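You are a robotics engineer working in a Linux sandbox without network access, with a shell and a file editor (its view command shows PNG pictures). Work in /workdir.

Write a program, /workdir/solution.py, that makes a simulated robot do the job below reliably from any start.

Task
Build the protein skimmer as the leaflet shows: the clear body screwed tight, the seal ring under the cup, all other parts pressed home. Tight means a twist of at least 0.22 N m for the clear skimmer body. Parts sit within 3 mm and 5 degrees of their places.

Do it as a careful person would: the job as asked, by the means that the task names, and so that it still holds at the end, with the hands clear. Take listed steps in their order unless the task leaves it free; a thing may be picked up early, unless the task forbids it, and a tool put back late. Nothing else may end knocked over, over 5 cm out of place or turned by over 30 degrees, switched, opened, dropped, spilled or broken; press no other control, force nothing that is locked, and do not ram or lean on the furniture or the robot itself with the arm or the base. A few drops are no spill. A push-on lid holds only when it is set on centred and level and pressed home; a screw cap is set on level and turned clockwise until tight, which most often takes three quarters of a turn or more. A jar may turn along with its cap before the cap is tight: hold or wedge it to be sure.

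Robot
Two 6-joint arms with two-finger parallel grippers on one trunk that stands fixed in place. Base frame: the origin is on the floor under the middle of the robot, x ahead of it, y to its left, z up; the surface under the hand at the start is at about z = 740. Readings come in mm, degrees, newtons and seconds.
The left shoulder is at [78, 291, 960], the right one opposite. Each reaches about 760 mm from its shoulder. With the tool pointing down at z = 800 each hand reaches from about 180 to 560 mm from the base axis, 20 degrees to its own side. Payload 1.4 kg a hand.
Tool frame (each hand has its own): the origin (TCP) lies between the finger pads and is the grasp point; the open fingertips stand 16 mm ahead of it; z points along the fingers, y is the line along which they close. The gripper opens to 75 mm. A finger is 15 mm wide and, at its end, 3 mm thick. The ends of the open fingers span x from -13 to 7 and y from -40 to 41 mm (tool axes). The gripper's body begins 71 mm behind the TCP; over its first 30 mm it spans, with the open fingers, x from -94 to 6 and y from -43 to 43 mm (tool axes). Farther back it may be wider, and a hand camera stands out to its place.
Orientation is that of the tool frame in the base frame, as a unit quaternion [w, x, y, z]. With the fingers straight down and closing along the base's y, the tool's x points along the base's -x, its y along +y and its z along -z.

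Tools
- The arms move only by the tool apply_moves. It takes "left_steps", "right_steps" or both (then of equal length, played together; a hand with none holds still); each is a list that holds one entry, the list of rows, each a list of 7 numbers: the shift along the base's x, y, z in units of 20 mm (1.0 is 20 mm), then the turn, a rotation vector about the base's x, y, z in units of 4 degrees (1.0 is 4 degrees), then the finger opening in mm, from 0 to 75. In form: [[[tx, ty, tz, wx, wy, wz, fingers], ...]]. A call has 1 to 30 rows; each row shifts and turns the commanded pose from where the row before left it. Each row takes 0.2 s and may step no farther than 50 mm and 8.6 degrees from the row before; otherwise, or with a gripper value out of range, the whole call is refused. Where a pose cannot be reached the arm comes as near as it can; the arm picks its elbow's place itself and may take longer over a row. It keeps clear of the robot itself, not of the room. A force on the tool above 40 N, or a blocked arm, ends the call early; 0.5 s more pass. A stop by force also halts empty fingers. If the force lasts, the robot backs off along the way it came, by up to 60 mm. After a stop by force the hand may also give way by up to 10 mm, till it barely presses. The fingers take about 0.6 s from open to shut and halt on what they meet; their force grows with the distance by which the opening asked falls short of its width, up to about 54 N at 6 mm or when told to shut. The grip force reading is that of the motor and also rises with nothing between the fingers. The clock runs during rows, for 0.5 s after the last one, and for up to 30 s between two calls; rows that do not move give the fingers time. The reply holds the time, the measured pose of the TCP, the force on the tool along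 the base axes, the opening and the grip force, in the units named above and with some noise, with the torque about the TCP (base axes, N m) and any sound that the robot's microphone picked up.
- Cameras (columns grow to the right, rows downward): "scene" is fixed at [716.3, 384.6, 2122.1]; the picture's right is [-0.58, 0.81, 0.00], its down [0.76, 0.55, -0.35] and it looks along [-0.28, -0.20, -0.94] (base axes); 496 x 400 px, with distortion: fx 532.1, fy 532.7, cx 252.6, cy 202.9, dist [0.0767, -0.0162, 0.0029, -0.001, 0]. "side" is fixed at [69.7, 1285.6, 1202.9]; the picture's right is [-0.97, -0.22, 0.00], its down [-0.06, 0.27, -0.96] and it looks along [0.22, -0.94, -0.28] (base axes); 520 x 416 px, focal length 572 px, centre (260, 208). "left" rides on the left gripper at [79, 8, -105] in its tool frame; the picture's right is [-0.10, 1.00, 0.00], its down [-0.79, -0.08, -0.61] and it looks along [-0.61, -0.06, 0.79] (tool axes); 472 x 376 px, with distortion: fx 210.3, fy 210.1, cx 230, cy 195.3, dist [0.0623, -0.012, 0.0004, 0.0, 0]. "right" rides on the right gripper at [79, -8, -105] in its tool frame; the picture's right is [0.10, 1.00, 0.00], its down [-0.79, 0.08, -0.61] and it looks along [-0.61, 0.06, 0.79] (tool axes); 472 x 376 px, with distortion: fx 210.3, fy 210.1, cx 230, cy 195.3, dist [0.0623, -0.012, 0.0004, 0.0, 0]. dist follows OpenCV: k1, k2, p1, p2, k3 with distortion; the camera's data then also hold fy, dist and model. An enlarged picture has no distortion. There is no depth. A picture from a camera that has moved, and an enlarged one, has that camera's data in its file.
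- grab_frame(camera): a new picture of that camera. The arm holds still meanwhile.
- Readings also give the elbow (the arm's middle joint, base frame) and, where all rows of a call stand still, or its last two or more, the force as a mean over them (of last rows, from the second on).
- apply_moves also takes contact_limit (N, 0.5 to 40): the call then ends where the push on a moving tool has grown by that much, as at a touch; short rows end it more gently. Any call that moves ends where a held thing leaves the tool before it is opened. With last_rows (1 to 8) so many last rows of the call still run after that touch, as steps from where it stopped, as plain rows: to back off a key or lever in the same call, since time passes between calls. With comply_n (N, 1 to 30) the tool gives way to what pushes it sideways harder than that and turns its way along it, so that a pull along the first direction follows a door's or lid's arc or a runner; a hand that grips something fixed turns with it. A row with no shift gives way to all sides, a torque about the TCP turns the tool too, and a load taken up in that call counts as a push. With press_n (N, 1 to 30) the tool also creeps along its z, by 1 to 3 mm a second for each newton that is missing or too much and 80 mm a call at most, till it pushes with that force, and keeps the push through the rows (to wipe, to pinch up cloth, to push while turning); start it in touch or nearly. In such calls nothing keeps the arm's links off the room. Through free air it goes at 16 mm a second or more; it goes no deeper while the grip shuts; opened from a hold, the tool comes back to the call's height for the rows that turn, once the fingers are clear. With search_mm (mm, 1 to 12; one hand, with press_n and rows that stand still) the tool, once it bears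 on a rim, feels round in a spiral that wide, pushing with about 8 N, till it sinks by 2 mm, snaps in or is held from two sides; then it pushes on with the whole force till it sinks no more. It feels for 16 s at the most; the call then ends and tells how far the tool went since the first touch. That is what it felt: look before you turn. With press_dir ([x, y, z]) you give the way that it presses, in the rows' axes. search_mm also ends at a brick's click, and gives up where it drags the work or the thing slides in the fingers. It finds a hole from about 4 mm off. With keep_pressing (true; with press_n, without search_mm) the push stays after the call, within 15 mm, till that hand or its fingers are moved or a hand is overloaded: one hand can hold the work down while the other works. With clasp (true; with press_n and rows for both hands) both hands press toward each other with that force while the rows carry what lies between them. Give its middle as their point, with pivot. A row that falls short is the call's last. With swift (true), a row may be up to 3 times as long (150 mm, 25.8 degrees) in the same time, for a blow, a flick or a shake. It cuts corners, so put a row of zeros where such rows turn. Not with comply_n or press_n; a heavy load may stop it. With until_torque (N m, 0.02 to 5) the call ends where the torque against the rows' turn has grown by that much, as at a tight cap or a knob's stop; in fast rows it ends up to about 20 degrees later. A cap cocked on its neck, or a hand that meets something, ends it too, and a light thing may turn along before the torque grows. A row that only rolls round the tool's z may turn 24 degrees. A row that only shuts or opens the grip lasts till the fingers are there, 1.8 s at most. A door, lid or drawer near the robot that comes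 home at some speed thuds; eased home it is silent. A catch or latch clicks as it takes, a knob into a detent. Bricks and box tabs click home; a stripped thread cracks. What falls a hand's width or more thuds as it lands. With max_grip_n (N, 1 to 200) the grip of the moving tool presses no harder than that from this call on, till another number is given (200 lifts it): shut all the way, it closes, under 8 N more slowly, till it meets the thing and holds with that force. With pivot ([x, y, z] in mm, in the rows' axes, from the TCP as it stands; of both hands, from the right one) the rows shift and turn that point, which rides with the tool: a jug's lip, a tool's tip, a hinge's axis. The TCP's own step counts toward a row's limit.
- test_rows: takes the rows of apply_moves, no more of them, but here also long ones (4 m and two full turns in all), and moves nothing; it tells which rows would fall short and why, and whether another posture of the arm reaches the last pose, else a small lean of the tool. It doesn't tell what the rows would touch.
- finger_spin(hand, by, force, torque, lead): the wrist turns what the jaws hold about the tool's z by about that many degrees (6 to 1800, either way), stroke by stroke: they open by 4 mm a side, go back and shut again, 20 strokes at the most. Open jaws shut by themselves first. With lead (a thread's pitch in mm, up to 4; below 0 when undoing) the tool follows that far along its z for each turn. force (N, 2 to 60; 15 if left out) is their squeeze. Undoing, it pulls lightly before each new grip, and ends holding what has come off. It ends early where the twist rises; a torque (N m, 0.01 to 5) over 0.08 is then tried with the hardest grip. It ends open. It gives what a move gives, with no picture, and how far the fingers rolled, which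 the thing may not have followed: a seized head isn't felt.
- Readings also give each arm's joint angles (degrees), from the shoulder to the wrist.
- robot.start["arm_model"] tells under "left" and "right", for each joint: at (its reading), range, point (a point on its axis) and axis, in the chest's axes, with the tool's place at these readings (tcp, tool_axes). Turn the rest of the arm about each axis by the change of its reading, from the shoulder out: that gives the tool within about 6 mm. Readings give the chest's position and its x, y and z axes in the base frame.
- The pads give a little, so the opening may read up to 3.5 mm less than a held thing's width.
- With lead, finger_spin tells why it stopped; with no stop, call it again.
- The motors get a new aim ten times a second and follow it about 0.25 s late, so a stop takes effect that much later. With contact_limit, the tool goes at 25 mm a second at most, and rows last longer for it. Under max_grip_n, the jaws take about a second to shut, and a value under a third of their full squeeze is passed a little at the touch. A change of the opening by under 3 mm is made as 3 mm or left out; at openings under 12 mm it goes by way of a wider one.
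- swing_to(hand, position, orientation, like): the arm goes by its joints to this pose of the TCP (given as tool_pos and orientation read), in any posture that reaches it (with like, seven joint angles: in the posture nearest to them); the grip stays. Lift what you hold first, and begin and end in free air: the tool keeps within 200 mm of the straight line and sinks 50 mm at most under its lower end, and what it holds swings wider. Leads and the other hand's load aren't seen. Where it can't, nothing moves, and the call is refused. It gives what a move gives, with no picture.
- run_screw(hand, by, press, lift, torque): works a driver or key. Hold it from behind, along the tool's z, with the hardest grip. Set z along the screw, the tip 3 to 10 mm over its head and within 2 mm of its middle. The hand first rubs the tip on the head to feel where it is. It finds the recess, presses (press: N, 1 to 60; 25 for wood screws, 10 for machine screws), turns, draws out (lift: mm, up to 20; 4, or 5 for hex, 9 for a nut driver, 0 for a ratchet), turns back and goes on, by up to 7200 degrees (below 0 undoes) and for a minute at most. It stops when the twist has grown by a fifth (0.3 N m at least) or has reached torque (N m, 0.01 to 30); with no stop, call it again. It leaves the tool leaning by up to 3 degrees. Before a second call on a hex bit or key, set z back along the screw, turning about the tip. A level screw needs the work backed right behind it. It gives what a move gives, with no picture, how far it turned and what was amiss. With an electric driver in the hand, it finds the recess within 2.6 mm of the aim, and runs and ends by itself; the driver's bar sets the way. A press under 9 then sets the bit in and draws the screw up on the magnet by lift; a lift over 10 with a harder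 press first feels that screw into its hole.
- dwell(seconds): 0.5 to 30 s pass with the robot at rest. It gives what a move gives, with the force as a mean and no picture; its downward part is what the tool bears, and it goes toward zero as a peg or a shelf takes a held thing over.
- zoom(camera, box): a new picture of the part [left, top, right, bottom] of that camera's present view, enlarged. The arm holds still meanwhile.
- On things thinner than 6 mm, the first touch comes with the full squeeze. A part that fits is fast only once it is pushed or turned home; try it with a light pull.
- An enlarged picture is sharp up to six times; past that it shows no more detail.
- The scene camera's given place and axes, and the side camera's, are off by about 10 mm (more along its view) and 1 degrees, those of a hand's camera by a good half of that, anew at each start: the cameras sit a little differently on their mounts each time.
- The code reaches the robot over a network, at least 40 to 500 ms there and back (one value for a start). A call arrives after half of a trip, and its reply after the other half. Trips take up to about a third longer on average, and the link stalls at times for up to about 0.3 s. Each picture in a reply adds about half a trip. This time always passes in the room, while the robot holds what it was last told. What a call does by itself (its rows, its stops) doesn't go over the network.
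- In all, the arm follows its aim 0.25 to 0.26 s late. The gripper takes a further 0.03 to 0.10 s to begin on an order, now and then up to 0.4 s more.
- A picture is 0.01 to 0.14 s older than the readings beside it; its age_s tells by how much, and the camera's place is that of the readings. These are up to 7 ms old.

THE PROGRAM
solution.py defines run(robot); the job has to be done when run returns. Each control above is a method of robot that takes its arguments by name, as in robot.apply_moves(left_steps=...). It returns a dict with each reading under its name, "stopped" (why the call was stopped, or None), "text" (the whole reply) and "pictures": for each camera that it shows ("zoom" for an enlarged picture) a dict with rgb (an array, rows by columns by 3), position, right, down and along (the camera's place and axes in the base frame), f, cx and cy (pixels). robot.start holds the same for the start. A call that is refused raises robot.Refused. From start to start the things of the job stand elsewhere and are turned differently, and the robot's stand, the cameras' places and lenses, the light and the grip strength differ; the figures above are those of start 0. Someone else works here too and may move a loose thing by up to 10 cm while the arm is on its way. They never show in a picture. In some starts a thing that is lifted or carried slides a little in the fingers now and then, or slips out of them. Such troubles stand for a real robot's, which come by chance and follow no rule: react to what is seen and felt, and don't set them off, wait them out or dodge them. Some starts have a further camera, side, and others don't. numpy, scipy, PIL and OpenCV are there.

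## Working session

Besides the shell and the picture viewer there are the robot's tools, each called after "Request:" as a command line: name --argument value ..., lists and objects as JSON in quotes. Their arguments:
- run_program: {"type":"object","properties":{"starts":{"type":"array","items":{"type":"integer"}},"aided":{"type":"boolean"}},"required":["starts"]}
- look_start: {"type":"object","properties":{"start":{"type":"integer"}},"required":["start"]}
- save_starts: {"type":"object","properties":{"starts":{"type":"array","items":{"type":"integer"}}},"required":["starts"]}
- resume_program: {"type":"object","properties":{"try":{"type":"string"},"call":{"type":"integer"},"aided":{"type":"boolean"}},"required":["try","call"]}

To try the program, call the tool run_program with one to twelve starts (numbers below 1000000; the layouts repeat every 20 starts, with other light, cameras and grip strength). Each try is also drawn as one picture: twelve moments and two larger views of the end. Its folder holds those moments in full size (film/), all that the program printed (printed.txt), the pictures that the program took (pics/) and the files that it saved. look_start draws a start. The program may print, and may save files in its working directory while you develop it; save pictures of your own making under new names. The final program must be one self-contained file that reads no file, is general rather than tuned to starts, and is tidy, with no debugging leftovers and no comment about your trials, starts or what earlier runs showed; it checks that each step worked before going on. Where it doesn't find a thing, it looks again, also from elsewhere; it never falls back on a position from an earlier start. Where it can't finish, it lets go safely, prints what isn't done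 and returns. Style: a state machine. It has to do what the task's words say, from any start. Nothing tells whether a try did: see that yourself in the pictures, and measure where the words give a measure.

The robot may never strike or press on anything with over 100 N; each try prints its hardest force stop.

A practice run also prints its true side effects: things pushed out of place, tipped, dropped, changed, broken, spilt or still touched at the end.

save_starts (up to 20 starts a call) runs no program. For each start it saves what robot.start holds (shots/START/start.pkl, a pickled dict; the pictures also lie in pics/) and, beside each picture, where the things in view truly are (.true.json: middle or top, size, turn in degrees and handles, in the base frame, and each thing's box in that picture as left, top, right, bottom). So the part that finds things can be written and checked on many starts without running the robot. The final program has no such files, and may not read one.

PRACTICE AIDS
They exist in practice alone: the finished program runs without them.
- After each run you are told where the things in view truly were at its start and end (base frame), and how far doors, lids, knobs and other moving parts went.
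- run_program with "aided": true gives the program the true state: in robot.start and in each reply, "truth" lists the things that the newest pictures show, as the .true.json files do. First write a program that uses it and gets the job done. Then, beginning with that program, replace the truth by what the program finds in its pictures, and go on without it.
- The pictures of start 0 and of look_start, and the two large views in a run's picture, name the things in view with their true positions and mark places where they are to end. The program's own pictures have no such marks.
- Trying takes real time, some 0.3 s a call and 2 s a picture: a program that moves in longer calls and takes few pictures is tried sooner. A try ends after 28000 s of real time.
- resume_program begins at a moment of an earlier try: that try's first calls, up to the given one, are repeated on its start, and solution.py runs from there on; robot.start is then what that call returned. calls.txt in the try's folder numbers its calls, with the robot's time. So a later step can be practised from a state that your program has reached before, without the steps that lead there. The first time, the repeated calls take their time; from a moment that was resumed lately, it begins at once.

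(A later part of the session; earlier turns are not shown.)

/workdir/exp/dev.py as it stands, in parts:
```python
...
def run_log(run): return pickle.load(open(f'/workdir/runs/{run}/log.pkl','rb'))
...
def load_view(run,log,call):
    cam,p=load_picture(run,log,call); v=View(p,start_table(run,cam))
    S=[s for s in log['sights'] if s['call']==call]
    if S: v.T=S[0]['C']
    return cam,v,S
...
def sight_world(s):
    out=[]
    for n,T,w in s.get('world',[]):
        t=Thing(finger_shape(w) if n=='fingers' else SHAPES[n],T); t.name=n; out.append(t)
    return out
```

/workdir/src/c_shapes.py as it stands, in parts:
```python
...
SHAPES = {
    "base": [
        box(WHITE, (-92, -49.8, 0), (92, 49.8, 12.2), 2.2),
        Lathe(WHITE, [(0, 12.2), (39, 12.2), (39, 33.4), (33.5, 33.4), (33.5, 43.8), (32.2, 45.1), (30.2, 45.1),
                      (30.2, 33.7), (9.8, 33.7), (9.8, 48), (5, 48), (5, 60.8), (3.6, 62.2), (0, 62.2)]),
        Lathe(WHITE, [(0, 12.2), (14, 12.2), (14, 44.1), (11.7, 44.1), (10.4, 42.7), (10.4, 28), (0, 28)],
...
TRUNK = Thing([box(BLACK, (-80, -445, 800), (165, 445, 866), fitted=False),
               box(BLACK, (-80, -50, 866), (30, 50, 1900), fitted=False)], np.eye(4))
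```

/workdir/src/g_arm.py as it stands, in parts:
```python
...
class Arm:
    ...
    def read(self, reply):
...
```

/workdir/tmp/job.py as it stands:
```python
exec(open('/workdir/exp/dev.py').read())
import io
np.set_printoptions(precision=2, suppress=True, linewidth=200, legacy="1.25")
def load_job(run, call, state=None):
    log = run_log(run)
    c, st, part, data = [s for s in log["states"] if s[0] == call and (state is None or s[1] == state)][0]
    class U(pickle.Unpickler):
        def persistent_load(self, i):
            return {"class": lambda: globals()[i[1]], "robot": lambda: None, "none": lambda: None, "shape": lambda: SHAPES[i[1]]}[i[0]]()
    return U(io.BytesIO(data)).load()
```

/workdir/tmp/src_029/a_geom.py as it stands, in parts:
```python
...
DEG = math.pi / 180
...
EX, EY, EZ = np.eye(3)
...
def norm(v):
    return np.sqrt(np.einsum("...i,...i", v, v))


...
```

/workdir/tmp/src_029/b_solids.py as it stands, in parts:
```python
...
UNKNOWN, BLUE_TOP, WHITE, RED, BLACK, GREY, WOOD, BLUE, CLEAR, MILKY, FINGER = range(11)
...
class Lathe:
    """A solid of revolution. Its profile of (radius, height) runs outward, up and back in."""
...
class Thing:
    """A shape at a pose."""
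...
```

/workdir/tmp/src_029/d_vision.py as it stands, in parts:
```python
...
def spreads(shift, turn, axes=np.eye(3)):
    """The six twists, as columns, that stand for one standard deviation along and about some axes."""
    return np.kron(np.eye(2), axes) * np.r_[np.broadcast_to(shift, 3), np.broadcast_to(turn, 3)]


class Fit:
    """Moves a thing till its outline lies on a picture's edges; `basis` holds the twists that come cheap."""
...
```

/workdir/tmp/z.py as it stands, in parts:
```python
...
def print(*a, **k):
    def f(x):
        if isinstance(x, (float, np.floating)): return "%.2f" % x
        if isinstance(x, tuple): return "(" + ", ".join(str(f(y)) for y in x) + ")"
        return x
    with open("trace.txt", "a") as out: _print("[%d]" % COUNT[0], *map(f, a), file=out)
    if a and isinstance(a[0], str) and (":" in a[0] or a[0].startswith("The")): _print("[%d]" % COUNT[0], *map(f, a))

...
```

```bash
cd /workdir && cat src/e_search.py; cat exp/dev.py; cat tmp/ov.py
```

```text
# ------------------------------------------------------------------ searching a picture for things

KEY_COLOUR = {"base": BLACK, "holder": WOOD, "leaflet": WHITE, "plate": RED, "body": WHITE, "ring": BLACK,
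              "cup": RED, "lid": RED, "pipe": GREY, "knob": RED, "tube": BLUE, "muffler": WHITE}


def stitched(whole, tiles):
    """One large picture from a camera's whole picture and enlarged parts of it."""
    view = View(whole)
    scale = float(np.median([tile["f"] for tile in tiles])) / view.f
    centre = (view.centre + 0.5) * scale - 0.5
    coarse = cv2.resize(view.rgb, None, fx=scale, fy=scale, interpolation=cv2.INTER_CUBIC).astype(np.float32)
    fine = coarse.copy()
    for tile in tiles:
        s = view.f * scale / tile["f"]
        M = np.c_[s * np.eye(2), centre - s * vec(tile["cx"], tile["cy"])]
        patch = cv2.warpAffine(tile["rgb"].astype(np.float32), M, coarse.shape[1::-1], borderValue=(-1e6,) * 3)
        inside = patch[..., 0] >= 0
        fine[inside] = patch[inside] * coarse[inside].mean(0) / patch[inside].mean(0)
    return {**whole, "rgb": fine.clip(0, 255).astype(np.uint8), "f": view.f * scale, "dist": None,
            "cx": centre[0], "cy": centre[1]}


def ramp(x, low, high):
    return np.clip((x - low) / (high - low), 0, 1)


def likeness(image):
    """For each colour, how much each pixel looks like it (0 to 1)."""
    r, light, b = np.moveaxis(np.log(image + 0.02), -1, 0)
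    u, v = r - light, b - light
    warm, red = (u - v) / 2, ramp(np.minimum(u, u + v), 0.07, 0.17)
    blue = ramp(v, 0.1, 0.18) * ramp(-light, 0.1, 0.25)
    maps = np.zeros((FINGER + 1,) + light.shape, np.float32)
    maps[BLUE_TOP] = ramp(-np.abs(warm), -0.12, -0.07) * ramp(light, -0.6, -0.4) * ramp(-light, -0.45, -0.3)
    maps[WHITE] = ramp(warm, 0.07, 0.13) * ramp(-warm, -0.5, -0.33) * ramp(light, -0.25, 0.1)
    maps[WOOD] = ramp(warm, 0.22, 0.3) * ramp(light, -0.5, -0.1)
    maps[BLACK] = ramp(-light, 0.25, 0.45) * ramp(warm, 0.04, 0.1)
    maps[GREY] = ramp(-light, 0.3, 0.5) * ramp(-warm, -0.25, -0.15) * (1 - blue)
    maps *= 1 - red
    maps[RED], maps[BLUE] = red, blue
    return maps


class Search:
    """Finds things on the table in a view by their colours, and makes sure by their edges."""

    def __init__(self, view):
        self.view = view
        image = cv2.GaussianBlur(view.image, (0, 0), 0.7)
        bare = likeness(image)[BLUE_TOP][..., None] + 1e-3
        wide = (int(view.f / 14) | 1,) * 2
        usual = cv2.blur(cv2.blur((image - 1) * bare, wide), wide)
        usual = 1 + usual / (cv2.blur(cv2.blur(bare, wide), wide)[..., None] + 0.02)
        self.maps = likeness(image / usual)
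        bare = cv2.morphologyEx((self.maps[BLUE_TOP] > 0.6).astype(np.uint8), cv2.MORPH_OPEN, np.ones((7, 7)))
        contours = cv2.findContours(bare, cv2.RETR_EXTERNAL, cv2.CHAIN_APPROX_SIMPLE)[0]
        self.top = cv2.convexHull(max(contours, key=cv2.contourArea))[:, 0] if contours else np.zeros((3, 2), np.int32)

    def near_edge(self):
        """The x at which the table begins."""
        grid = np.stack(np.meshgrid(np.arange(100.0, 500, 4), np.arange(-400.0, 400, 10), [TABLE]), -1)[:, :, 0]
        bare = cv2.remap(self.maps[BLUE_TOP], self.view.project(grid).astype(np.float32), None, cv2.INTER_LINEAR)
        return grid[0, np.cumsum(bare.mean(0) - 0.5).argmin(), 0] + 4

    def patch(self, thing, world, n=28):
        """Pixels on and around a thing, and the colour that each should have."""
        view = self.view
        corners = view.project(at(thing.T, thing.corners()))
        low, high = corners.min(0), corners.max(0)
        pitch = max(1.0, math.sqrt(np.prod(high - low)) / n)
        grid = np.stack(np.meshgrid(*(np.arange(a - 3 * pitch, b + 3 * pitch, pitch) for a, b in zip(low, high))), -1)
        rays = view.rays(grid.reshape(-1, 2))
        far, colour, _ = cast([thing], view.origin, rays, (CLEAR, MILKY))
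        own = (colour > BLUE_TOP).reshape(grid.shape[:2]).astype(np.uint8)
        keep = cv2.dilate(own, np.ones((5, 5))).ravel() > 0
        if world:
            distance, other, _ = cast(world, view.origin, rays)
            keep &= (other <= BLUE_TOP) | (distance > far)
        return grid.reshape(-1, 2)[keep], np.maximum(colour[keep], BLUE_TOP)

    def match(self, pixels, colour, shifts):
        """How well the colours of a patch suit the picture when it is moved by each of these shifts."""
        where = np.rint(pixels + shifts[:, None]).astype(int)
        shown = self.view.shows(where, 0)
        where[~shown] = 0
        values = np.where(shown, self.maps[colour, where[..., 1], where[..., 0]], 0.5)
        kinds = [colour == c for c in np.unique(colour)]
        weights = np.sqrt([kind.sum() for kind in kinds])
        return np.exp(sum(w * np.log(values[:, kind].mean(1) + 0.05) for w, kind in zip(weights, kinds))
                      / max(weights.sum(), 1e-9))

    def seeds(self, name, world):
        """Pixels of a thing's key colour that nothing known accounts for, in groups that lie close together."""
        view = self.view
        stride = max(2, round(view.f / 1200 * (12 if name == "leaflet" else 2.5)))
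        area = cv2.dilate(cv2.fillConvexPoly(np.zeros(self.maps.shape[1:], np.uint8), self.top, 1), np.ones((15, 15)))
        pixels = np.argwhere((self.maps[KEY_COLOUR[name]] * area)[::stride, ::stride] > 0.5)[:, ::-1] * stride
        if len(pixels) and world:
            pixels = pixels[cast(world, view.origin, view.rays(pixels))[1] <= BLUE_TOP]
        cells = np.unique(pixels // (0.09 * view.f), axis=0, return_inverse=True)[1].ravel()
        return [pixels[cells == k] for k in np.unique(cells) if (cells == k).sum() > 2]

    def guesses(self, name, slant, groups, count):
        """The few poses that suit the colours best, for one way to rest."""
        view, found = self.view, []
        yaws = np.arange(-130, -49, 8) if name == "leaflet" else np.arange(0, 360, 6 if name == "body" else 15)
        for seeds in groups:
            spot = view.on_level(seeds.mean(0), TABLE + 20)[:2]
            for yaw in (0,) if name in ROUND and slant % 180 == 0 else yaws:
                thing = Thing(SHAPES[name], resting(name, slant, yaw * DEG, spot))
                pixels, colour = self.patch(thing, [], 32 if name == "body" else 18)
                keyed = pixels[colour == KEY_COLOUR[name]]
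                if len(keyed):
                    key = keyed[np.exp(-norm(keyed[:, None] - keyed) / 4).sum(1).argmax()]
                    scores = self.match(pixels, colour, seeds - key)
                    found.append((scores.max(), self.slid(name, thing.T, seeds[scores.argmax()] - key)))
        distinct = []
        for score, T in sorted(found, key=lambda guess: -guess[0]):
            if score > 0.25 and all(gap(T, other)[0] > 12 or gap(T, other)[1] > 14 * DEG for other in distinct):
                distinct.append(T)
                if len(distinct) == count:
                    break
        return distinct

    def slid(self, name, T, shift):
        """A pose slid along the table so far that the thing's picture moves by so many pixels."""
        start = at(T, middle(name))
        return shifted(T, self.view.on_level(self.view.project(start) + shift, start[2]) - start)

    def rate(self, name, T, world):
        """Settles a guess on the picture's edges; gives its score (0 to 1) and the pose."""
        thing = Thing(SHAPES[name], T)
        if name == "cup":
            reach = 24 * self.view.f / norm(thing.origin - self.view.origin)
            thing.T = self.slid(name, T, best_shifts(self.view, [thing], world, reach)[0])
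        turn = 0 if name in ROUND and abs(T[2, 2]) > 0.99 else 10 * DEG
        fit = Fit(self.view, thing, world, spreads((10, 10, 1.5), (0.5 * DEG, 0.5 * DEG, turn)),
                  at(thing.T, middle(name)), reaches=(20, 10, 4) if name == "leaflet" else (8, 4, 3))
        thing.T = fit.T
        score = fit.support * float(self.match(*self.patch(thing, world), np.zeros((1, 2)))[0])
        if name in ("plate", "lid") and (self.holes(thing.T) > 0.03) != (name == "plate"):
            score *= 0.5
        return score, thing.T

    def holes(self, T):
        """How clearly a disc shows the bubble plate's ring of sixteen holes."""
        angles = np.arange(96) * math.pi / 48
        red = self.view.sample(self.view.project(at(T, heading(angles) * 22.5 + EZ * 4))[None], 0.7)[0, :, 0]
        return abs(np.fft.rfft(red)[16]) / red.sum()

    def find(self, name, world):
        """Scores and poses of a thing, best first. The usual way to rest has the benefit of the doubt."""
        groups, found = self.seeds(name, world), []
        for slant in RESTS[name]:
            usual = slant == RESTS[name][0]
            for T in self.guesses(name, slant, groups, 6 if usual else 3):
                score, T = self.rate(name, T, world)
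                found.append((score * (1.0 if usual else 0.75), T))
        return sorted(found, key=lambda rated: -rated[0])
# offline helpers
import glob, os, json, pickle, time, sys
def tool_axes(f,l): return tool_pose((0,0,0),f,l)[:3,:3]
for _f in sorted(glob.glob('/workdir/src/[a-y]_*.py')): exec(compile(open(_f).read(),_f,'exec'))
exec(open('/workdir/exp/common.py').read())
def draw(view,things,world=None,scale=2,crop=None):
    world=things if world is None else world
    im=cv2.resize(np.clip(view.rgb*(150/view.table.max()),0,255).astype(np.uint8),None,fx=scale,fy=scale,interpolation=cv2.INTER_CUBIC)
    for t in things:
        o=Outline(view,t,world,spacing=4)
        for p,tr in zip(o.pixels(),o.trust):
            cv2.circle(im,(int(((p[0]+.5)*scale-.5)*16),int(((p[1]+.5)*scale-.5)*16)),14,(0,255,0) if tr==1 else (255,255,0),-1,cv2.LINE_AA,4)
    return im
def sheet(ims,cols,name='/workdir/tmp/a.png'):
    h=max(i.shape[0] for i in ims); w=max(i.shape[1] for i in ims)
    ims=[cv2.copyMakeBorder(i,0,h-i.shape[0],0,w-i.shape[1],0) for i in ims]
    while len(ims)%cols: ims.append(ims[0]*0)
    cv2.imwrite(name,np.vstack([np.hstack(ims[i:i+cols]) for i in range(0,len(ims),cols)])[:,:,::-1])
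def aim_view(view,things,world,reach):
    sh,sc=best_shifts(view,things,world,reach)[0],0
    u=view.project(things[0].origin)
    view.T=turned(view.T,turn_onto(view.rays(u+sh),view.rays(u)),view.origin)
    return sh,sc
def calibrate(make,params,items,iters=3,reaches=(4,3),fixed=(),prior=1.5,verbose=True):
    """items: (view, thing, extra world, freedom factory); thing.shape is set from make(params)"""
    names=[n for n in params if n not in fixed]; p0=dict(params)
    for it in range(iters):
        shape=make(params); H=np.eye(len(names))/prior**2; g=np.array([(p0[n]-params[n])/prior**2 for n in names]); sup=[]
        alts=[make({**params,n:params[n]+0.02}) for n in names]
        for view,thing,extra,mk in items:
            if hasattr(thing,'w'): shape=make(params,thing.w); alts=[make({**params,n:params[n]+0.02},thing.w) for n in names]
            thing.shape=shape; world=[thing]+extra
            fr=mk(view,thing); sup+=fit([(view,thing)],world,[fr],reaches)
            o=Outline(view,thing,world,spacing=3)
            if len(o)<10: continue
            o.search(reaches[-1]); m,w=o.misfit(1.5); sl=o.slopes(); pts=o.points()
            Jp=np.c_[sl,cross(pts-fr.pivot,sl)]@fr.basis*(1 if thing in fr.members else -1)
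            sp=3*norm(thing.origin-view.origin)/view.f
            def allpts(sh):
                return [ (at(T,p),t@T[:3,:3].T) for s in sh if s.fitted for T in [thing.T@s.place] for p,t in s.edges(at(inv(T),view.origin),sp)]
            A=allpts(shape); P=np.vstack([a[0] for a in A])
            from scipy.spatial import cKDTree
            idx=cKDTree(P).query(pts)[1]; J=[]
            for alt in alts:
                B=allpts(alt)
                if len(B)==len(A) and all(len(a[0])==len(b[0]) for a,b in zip(A,B)): D=np.vstack([b[0] for b in B])[idx]-pts
                else:
                    Q=np.vstack([b[0] for b in B]); D=Q[cKDTree(Q).query(pts)[1]]-pts
                j=(D*sl).sum(1)/0.02
                j[np.abs(j)>3*np.linalg.norm(sl,axis=1)]=0
                J.append(j)
            J=np.array(J).T; w=w/2
            Hpp=Jp.T@(Jp*w[:,None])+np.eye(6); Hps=Jp.T@(J*w[:,None])
            H+=J.T@(J*w[:,None])-Hps.T@np.linalg.solve(Hpp,Hps)
            g+=J.T@(m*w)-Hps.T@np.linalg.solve(Hpp,Jp.T@(m*w)-fr.used)
        d=np.linalg.solve(H,g); sd=np.sqrt(np.diag(np.linalg.inv(H)))
        for n,x in zip(names,d): params[n]=params[n]+float(x)
        if verbose: print('support',np.mean(sup).round(3),np.min(sup).round(3),'step',np.abs(d).max().round(2))
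    print({n:round(params[n],2) for n in params}); print('weak',[(n,round(float(s),2)) for n,s in zip(names,sd) if s>0.15])
    for view,thing,*_ in items: thing.shape=make(params,thing.w) if hasattr(thing,'w') else make(params)
    return params
NAMES={'skimmer base':'base','black seal ring':'ring','red bubble plate':'plate','clear skimmer body':'body','collection cup':'cup','red cup lid':'lid','grey drain pipe':'pipe','red level knob':'knob','blue air tube':'tube','white air muffler':'muffler','skimmer parts holder':'holder'}
def true_pose(t):
    n=NAMES[t['name']]; c=vec(*t['centre']); H=t['size'][2]
    if n in('base','holder'): R=rot(EZ*t['yaw']*DEG)
    elif t['tilt']>45: R=turn_onto(EZ,heading(t['yaw']*DEG)*math.sin(t['tilt']*DEG)+EZ*math.cos(t['tilt']*DEG))
    else: R=np.eye(3)
    T=pose(c-R[:,2]*H/2,R)
    if t['tilt']==0: T[2,3]=t['foot_top_z'][0]
    return T
def true_things(truth): return {NAMES[t['name']]:Thing(SHAPES[NAMES[t['name']]],true_pose(t)) for t in truth if t['name'] in NAMES}
def survey_log(s): return pickle.load(open('/workdir/runs/%s_start%d/log.pkl'%('009' if s<12 else '010',s),'rb'))
def survey_truth(s):
    tr={}
    for p in survey_log(s):
        for t in p['truth'] or []: tr[t['name']]=t
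    return tr
def run_log(run): return pickle.load(open(f'/workdir/runs/{run}/log.pkl','rb'))
def load_picture(run,log,call):
    n,name,kw,rep=[c for c in log['calls'] if c[0]==call][0]
    key,p=list(rep['pictures'].items())[0]; p=dict(p)
    fs=sorted(glob.glob(f'/workdir/runs/{run}/pics/*.png'),key=lambda f:int(os.path.basename(f).split('_')[0]))
    f=fs[-sum(1 for c in log['calls'] if c[0]>=call and c[3]['pictures'])]
    p['rgb']=cv2.imread(f)[:,:,::-1].copy(); return kw['camera'],p
def start_table(run,cam,_c={}):
    if (run,cam) not in _c:
        s=run.split('start')[1]; f=sorted(glob.glob(f'/workdir/runs/*_start{s}/pics/000_{cam}.png'))[0]
        _c[run,cam]=table_colour(cv2.imread(f)[:,:,::-1].copy())
    return _c[run,cam]
def load_view(run,log,call):
    cam,p=load_picture(run,log,call); v=View(p,start_table(run,cam))
    S=[s for s in log['sights'] if s['call']==call]
    if S: v.T=S[0]['C']
    return cam,v,S
def overlay(run,log,call,scale=1.5,raw=False):
    cam,v,S=load_view(run,log,call); things=[]
    for s in S:
        if s['group']: continue
        things.append(Thing(finger_shape(s['width']) if s['part']=='fingers' else SHAPES[s['part']],v.T@inv(s['C'])@s['T']))
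    names=[s['part'] for s in S]
    im=draw(v,[] if raw else things,things+([t for t in sight_world(S[0]) if t.name not in names or t.name=='fingers'] if S else []),scale)
    cv2.putText(im,f'{call} {cam} '+' '.join('%s %.2f'%(s['part'],s['support']) for s in S[:3]),(4,16),0,0.5,(255,255,0),1,cv2.LINE_AA)
    return im

def sight_world(s):
    out=[]
    for n,T,w in s.get('world',[]):
        t=Thing(finger_shape(w) if n=='fingers' else SHAPES[n],T); t.name=n; out.append(t)
    return out
exec(open('/workdir/exp/dev.py').read())
os.path.exists("/workdir/tmp/a.png") and os.remove("/workdir/tmp/a.png")
ims=[]; sc=float(os.environ.get('SC',1.5))
for a in sys.argv[1:]:
    if 'start' in a: run=a; log=run_log(run); continue
    ims.append(overlay(run,log,int(a.rstrip('r')),sc,a.endswith('r')))
sheet(ims,int(os.environ.get('COLS',2 if len(ims)<=4 else 3)))
```

```bash
cd /workdir && cat > tmp/e.py <<'E'
exec(open('/workdir/tmp/job.py').read())
import sys
log=run_log('033_start12')
for s in log['sights']:
    if s['part']=='pipe' and 560<s['call']<640: print(s['call'],s['cam'],s['result'],round(s['support'],2),round(s['surprise'],1),s['count'])
print([ (s[0],s[1],s[2]) for s in log['states'] if s[0]>560])
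E
OMP_NUM_THREADS=1 python3 tmp/e.py; SC=1 python3 tmp/ov.py 033_start12 595r 595
```

```text
593 left missing 0.39 0.2 33
594 scene seen 0.87 0.4 122
595 left missing 0.41 0.6 116
605 scene seen 0.94 0.3 122
607 left missing 0.42 0.2 32
608 left missing 0.41 0.7 117
618 scene seen 0.94 0.3 122
620 left seen 0.43 0.1 32
621 left missing 0.41 0.5 116
631 scene seen 0.93 0.3 122
633 left missing 0.42 0.1 32
634 left missing 0.39 0.4 118
[(561, 'line_up', 'lid'), (580, 'press', 'lid'), (584, 'release', 'lid'), (590, 'choose', 'lid'), (590, 'reach', 'pipe'), (595, 'recover', 'pipe'), (597, 'survey', 'pipe'), (605, 'explore', 'pipe'), (605, 'choose', 'pipe'), (605, 'reach', 'pipe'), (608, 'recover', 'pipe'), (610, 'survey', 'pipe'), (618, 'explore', 'pipe'), (618, 'choose', 'pipe'), (618, 'reach', 'pipe'), (621, 'recover', 'pipe'), (623, 'survey', 'pipe'), (631, 'explore', 'pipe'), (631, 'choose', 'pipe'), (631, 'reach', 'pipe'), (634, 'recover', 'pipe'), (636, 'survey', 'pipe'), (644, 'explore', 'pipe'), (644, 'choose', 'pipe'), (644, 'reach', 'pipe'), (647, 'recover', 'pipe'), (649, 'survey', 'pipe'), (657, 'explore', 'pipe'), (657, 'choose', 'pipe'), (657, 'reach', 'pipe'), (660, 'recover', 'pipe'), (662, 'survey', 'pipe'), (670, 'explore', 'pipe'), (670, 'choose', 'pipe'), (670, 'reach', 'pipe'), (673, 'give_up', 'pipe'), (673, 'recover', 'pipe'), (675, 'finish', 'pipe')]
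```

View /workdir/tmp/a.png

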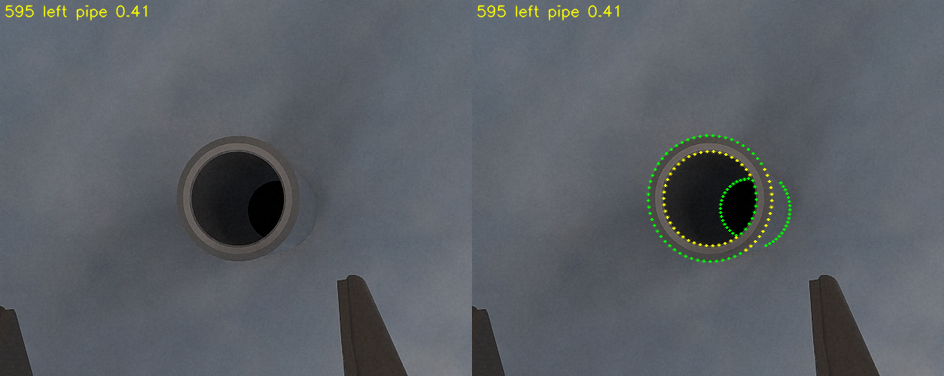

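```bash
cd /workdir && cat > tmp/e.py <<'E'
exec(open('/workdir/tmp/job.py').read())
import sys
old=SHAPES['pipe']
variants={'old':old,
 'plug':old+[Lathe(BLACK,[(0,0),(7.5,0),(7.5,115),(0,115)],fitted=False)],
 'cham':[Lathe(GREY,[(7.5,0),(10,0),(10,115),(7.5,115)]),Lathe(BLACK,[(0,0.3),(7.5,0.3),(7.5,114.7),(0,114.7)],fitted=False)]}
res={k:[] for k in variants}
for run in ['033_start12','033_start5','030_start4','033_start1','033_start3','033_start18']:
    log=run_log(run)
    S=[s for s in log['sights'] if s['part']=='pipe' and not s['group'] and s['count']>30]
    for s in S[::2]:
        cam,v,_=load_view(run,log,s['call']); v.T=s['C']
        others=[t for t in sight_world(s)]+[TRUNK]
        row=[]
        for k,shape in variants.items():
            f=Fit(v,Thing(shape,s['T']),others,spreads(0.5,0.3*DEG),s['T'][:3,3]+EZ*60,reaches=(3,3))
            res[k].append((cam=='scene',f.support)); row.append('%.2f/%d/%.1f'%(f.support,f.count,norm(f.twist[:3])))
        if s['support']<0.6: print(run,s['call'],cam,'%.2f'%s['support'],row)
for k,r in res.items():
    r=np.array(r)
    for sc in (0,1): print(k,sc,np.percentile(r[r[:,0]==sc,1],[0,5,25,50]).round(2))
E
OMP_NUM_THREADS=1 timeout 550 python3 tmp/e.py
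```

```text
033_start12 593 left 0.39 ['0.39/33/0.0', '0.76/28/0.1', '0.76/28/0.1']
033_start12 595 left 0.41 ['0.41/116/0.0', '0.72/100/0.1', '0.72/100/0.1']
033_start12 607 left 0.42 ['0.38/32/0.0', '0.71/28/0.1', '0.71/28/0.1']
033_start12 621 left 0.41 ['0.41/116/0.0', '0.70/102/0.1', '0.70/102/0.1']
033_start12 633 left 0.42 ['0.42/32/0.0', '0.74/28/0.1', '0.74/28/0.1']
033_start12 647 left 0.40 ['0.40/118/0.0', '0.71/102/0.1', '0.71/102/0.1']
033_start12 659 left 0.37 ['0.37/33/0.0', '0.73/28/0.1', '0.73/28/0.1']
033_start12 673 left 0.39 ['0.40/118/0.0', '0.70/103/0.1', '0.70/103/0.1']
033_start5 377 left 0.43 ['0.43/190/0.0', '0.51/194/0.2', '0.51/194/0.2']
033_start5 400 left 0.48 ['0.48/221/0.0', '0.53/221/0.3', '0.53/221/0.3']
030_start4 373 left 0.37 ['0.37/184/0.0', '0.47/186/0.1', '0.47/186/0.1']
030_start4 385 left 0.55 ['0.56/149/0.0', '0.64/151/0.1', '0.64/151/0.1']
030_start4 390 left 0.39 ['0.39/228/0.0', '0.44/228/0.4', '0.44/228/0.4']
030_start4 402 left 0.53 ['0.51/34/0.1', '0.86/28/0.1', '0.86/28/0.1']
030_start4 405 left 0.47 ['0.47/119/0.0', '0.81/100/0.1', '0.81/100/0.1']
030_start4 410 left 0.56 ['0.57/109/0.0', '0.94/84/0.1', '0.94/84/0.1']
033_start1 395 left 0.41 ['0.41/34/0.0', '0.77/29/0.1', '0.77/29/0.1']
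033_start1 399 left 0.47 ['0.47/115/0.0', '0.74/104/0.1', '0.74/104/0.1']
033_start3 426 left 0.57 ['0.57/156/0.0', '0.65/160/0.2', '0.65/160/0.2']
033_start3 432 left 0.45 ['0.45/216/0.0', '0.47/218/0.4', '0.47/218/0.4']
033_start18 445 left 0.59 ['0.59/205/0.1', '0.61/205/0.3', '0.61/205/0.3']
old 0 [0.37 0.39 0.66 0.88]
old 1 [0.76 0.77 0.88 0.89]
plug 0 [0.44 0.58 0.75 0.85]
plug 1 [0.79 0.79 0.89 0.91]
cham 0 [0.44 0.58 0.75 0.85]
cham 1 [0.79 0.79 0.89 0.91]
```

```bash
cd /workdir && ls -t tmp exp | head -80; grep -l "Search(" tmp/*.py exp/*.py
```

```text
tmp:
e.py
a.png
t1.py
rows.pkl
b.png
sum.py
z.py
t3.py
pb.txt
pa.txt
src_029
t2.py
tru.py
e1.py
job.py
p1.txt
p0.txt
plan.py
cal.py
x.py
r1.py
ed.py
fr2.py
fr.py
o2
o1
ev.py
d_old.py
ov.py
sub.py
lay9.pkl
lay19.pkl
lay8.pkl
lay18.pkl
lay7.pkl
lay17.pkl
lay6.pkl
lay16.pkl
lay5.pkl
lay15.pkl
lay4.pkl
lay14.pkl
lay3.pkl
lay13.pkl
lay12.pkl
lay2.pkl
lay11.pkl
lay1.pkl
lay10.pkl
lay0.pkl
k.py
find.py
find2.py
mos19.pkl
mos18.pkl
mos17.pkl
mos16.pkl
mos15.pkl
mos14.pkl
mos13.pkl
mos12.pkl
mos11.pkl
mos10.pkl
mos9.pkl
mos8.pkl
mos7.pkl
mos6.pkl
mos5.pkl
mos4.pkl
mos3.pkl
mos2.pkl
mos1.pkl
mos0.pkl
col.py
mos.py
fing2.py
lay.py
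bar.py
leaf2.py
tmp/find.py
tmp/find2.py
tmp/k.py
tmp/plan.py
```

```bash
cd /workdir && cat tmp/find.py; echo ------; cat tmp/plan.py; echo -----; cat tmp/mos.py
```

```text
exec(open('/workdir/exp/dev.py').read())
for s in map(int,sys.argv[1:]):
    t0=time.time(); v=View(pickle.load(open(f'tmp/mos{s}.pkl','rb')))
    TH=true_things(survey_truth(s).values()); W=list(TH.values())
    aim_view(v,W,W,40); fit([(v,t) for t in W],W,[Freedom([v],10,DEG)],(10,5,3))
    S=Search(v); world=[]; out=[]
    for n in ('leaflet','base','holder','body','muffler','lid','plate','knob','cup','pipe'):
        t1=time.time(); r=S.find(n,world)
        if not r: out.append(n+' NONE'); continue
        def err(T):
            if n not in TH: return 0
            return norm(at(T,middle(n))-at(TH[n].T,middle(n)))+angle_between(T[:3,2],TH[n].axis)/DEG/(12 if n=='body' else 2)
        good=[a for a,T in r if err(T)<8]; bad=[a for a,T in r if err(T)>=8]
        out.append('%s %.2f/%.2f%s'%(n,max(good+[0]),max(bad+[0]),' !!!' if max(good+[0])<max(bad+[0])+.1 else ''))
        if n in('leaflet',): out[-1]+=' (%d,%d,%d)'%(*r[0][1][:2,3],azimuth(r[0][1][:3,0])/DEG)
        if n in('lid','plate'): out[-1]+=' h%.3f'%S.holes(r[0][1])
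        world.append(Thing(SHAPES[n],r[0][1]))
    print(s,'%.0fs'%(time.time()-t0),' '.join(out),flush=True)
------
exec(open('/workdir/exp/dev.py').read())
class R: pass
def setup(s):
    robot=R(); robot.start=pickle.load(open(f'shots/{s}/start.pkl','rb'))
    B=Belief(); parts={n:Part(B,n) for n in SHAPES}; arms={h:Arm(robot,B,h) for h in SHOULDER}
    f=f'tmp/lay{s}.pkl'
    if not os.path.exists(f):
        v=View(pickle.load(open(f'tmp/mos{s}.pkl','rb'))); S=Search(v); W=[]; found={}
        for n in ('leaflet','base','holder','body','muffler','lid','plate','knob','cup','pipe'):
            r=S.find(n,W); found[n]=r[0][1] if r and r[0][0]>.3 else true_things(survey_truth(s).values())[n].T; W.append(Thing(SHAPES[n],found[n]))
        found['ring']=found['holder']@pose((RING_X,0,19)); found['tube']=found['holder']@pose((TUBE_X,0,10))
        pickle.dump((found,S.near_edge()),open(f,'wb'))
    found,edge=pickle.load(open(f,'rb'))
    for n,T in found.items():
        if n in('ring','tube'): parts[n].put(T); parts[n].found=True
        else: parts[n].stand(T,1,DEG)
    P=Planner(parts,arms); P.near_edge=edge
    for a in arms.values(): a.linkage.advance(joints(a.side,tool_pose((150,520*a.sign,1020),-15*a.sign*DEG,22*DEG)))
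    return parts,arms,P
def desc(m,part):
    T=part.T@m.hold; return '%s%d%s'%(m.side[0].upper(),round(angle_between(-m.hold[:3,2],EZ)/DEG),'m%d'%m.grasp.height if m.grasp.makeshift else '')
if __name__=='__main__':
  for s in map(int,sys.argv[1:]):
    parts,arms,P=setup(s); t0=time.time(); names=list(SEATS)
    m=P.base_move(names); out=['edge %d cost %.0f'%(P.near_edge,P.cost)]
    if m: out.append(desc(m,parts['base'])+'->(%d,%d,%d)'%(*m.goal[:2,3],azimuth(m.goal[:3,0])/DEG)); parts['base'].put(m.goal)
    out.append('%.0fs'%(time.time()-t0))
    for n in names:
        o=n+':'
        for k in range(5):
            try: m=P.next_move(n)
            except Trouble as e: o+='FAIL'; break
            if k==0: o+='[%.0f]'%P.cost
            o+=desc(m,parts[n])+('>' if m.goal is not None else '')
            if m.goal is None: break
            parts[n].put(m.goal)
        parts[n].put(home_pose(n,parts['base'].T)); out.append(o)
    print(s,'%.0fs'%(time.time()-t0),*out,flush=True)
-----
exec(open('/workdir/exp/dev.py').read())
def mosaic(whole,tiles,k):
    v=View(whole)
    size=tuple((v.size*k).astype(int)); f=v.f*k; c=(v.centre+.5)*k-.5
    rgb=cv2.resize(v.rgb,None,fx=k,fy=k,interpolation=cv2.INTER_CUBIC); size=rgb.shape[1::-1]
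    for t in tiles:
        s=f/t['f']; M=np.array([[s,0,c[0]-s*t['cx']],[0,s,c[1]-s*t['cy']]])
        cv2.warpAffine(t['rgb'],M,size,rgb,cv2.INTER_LINEAR,cv2.BORDER_TRANSPARENT)
    return dict(rgb=rgb,f=f,cx=c[0],cy=c[1],**{a:whole[a] for a in('position','right','down','along')})
if __name__=='__main__':
    ims=[]
    for s in range(20):
        L=survey_log(s); k=np.median([t['f'] for t in L[1:9]])/L[0]['f']
        m=mosaic(L[0],L[1:9],k); pickle.dump(m,open(f'tmp/mos{s}.pkl','wb')); print(s,k,m['rgb'].shape)
        if s in (3,9,12,16):
            v=View(m); px=v.project(np.array([(x,y,740) for x in(100,900) for y in(-700,700)])); a=np.maximum(px.min(0),0).astype(int); b=px.max(0).astype(int)
            im=m['rgb'][a[1]:b[1],a[0]:b[0]]; ims.append(cv2.resize(im,None,fx=950/max(im.shape),fy=950/max(im.shape),interpolation=cv2.INTER_AREA))
    sheet(ims,2)
```

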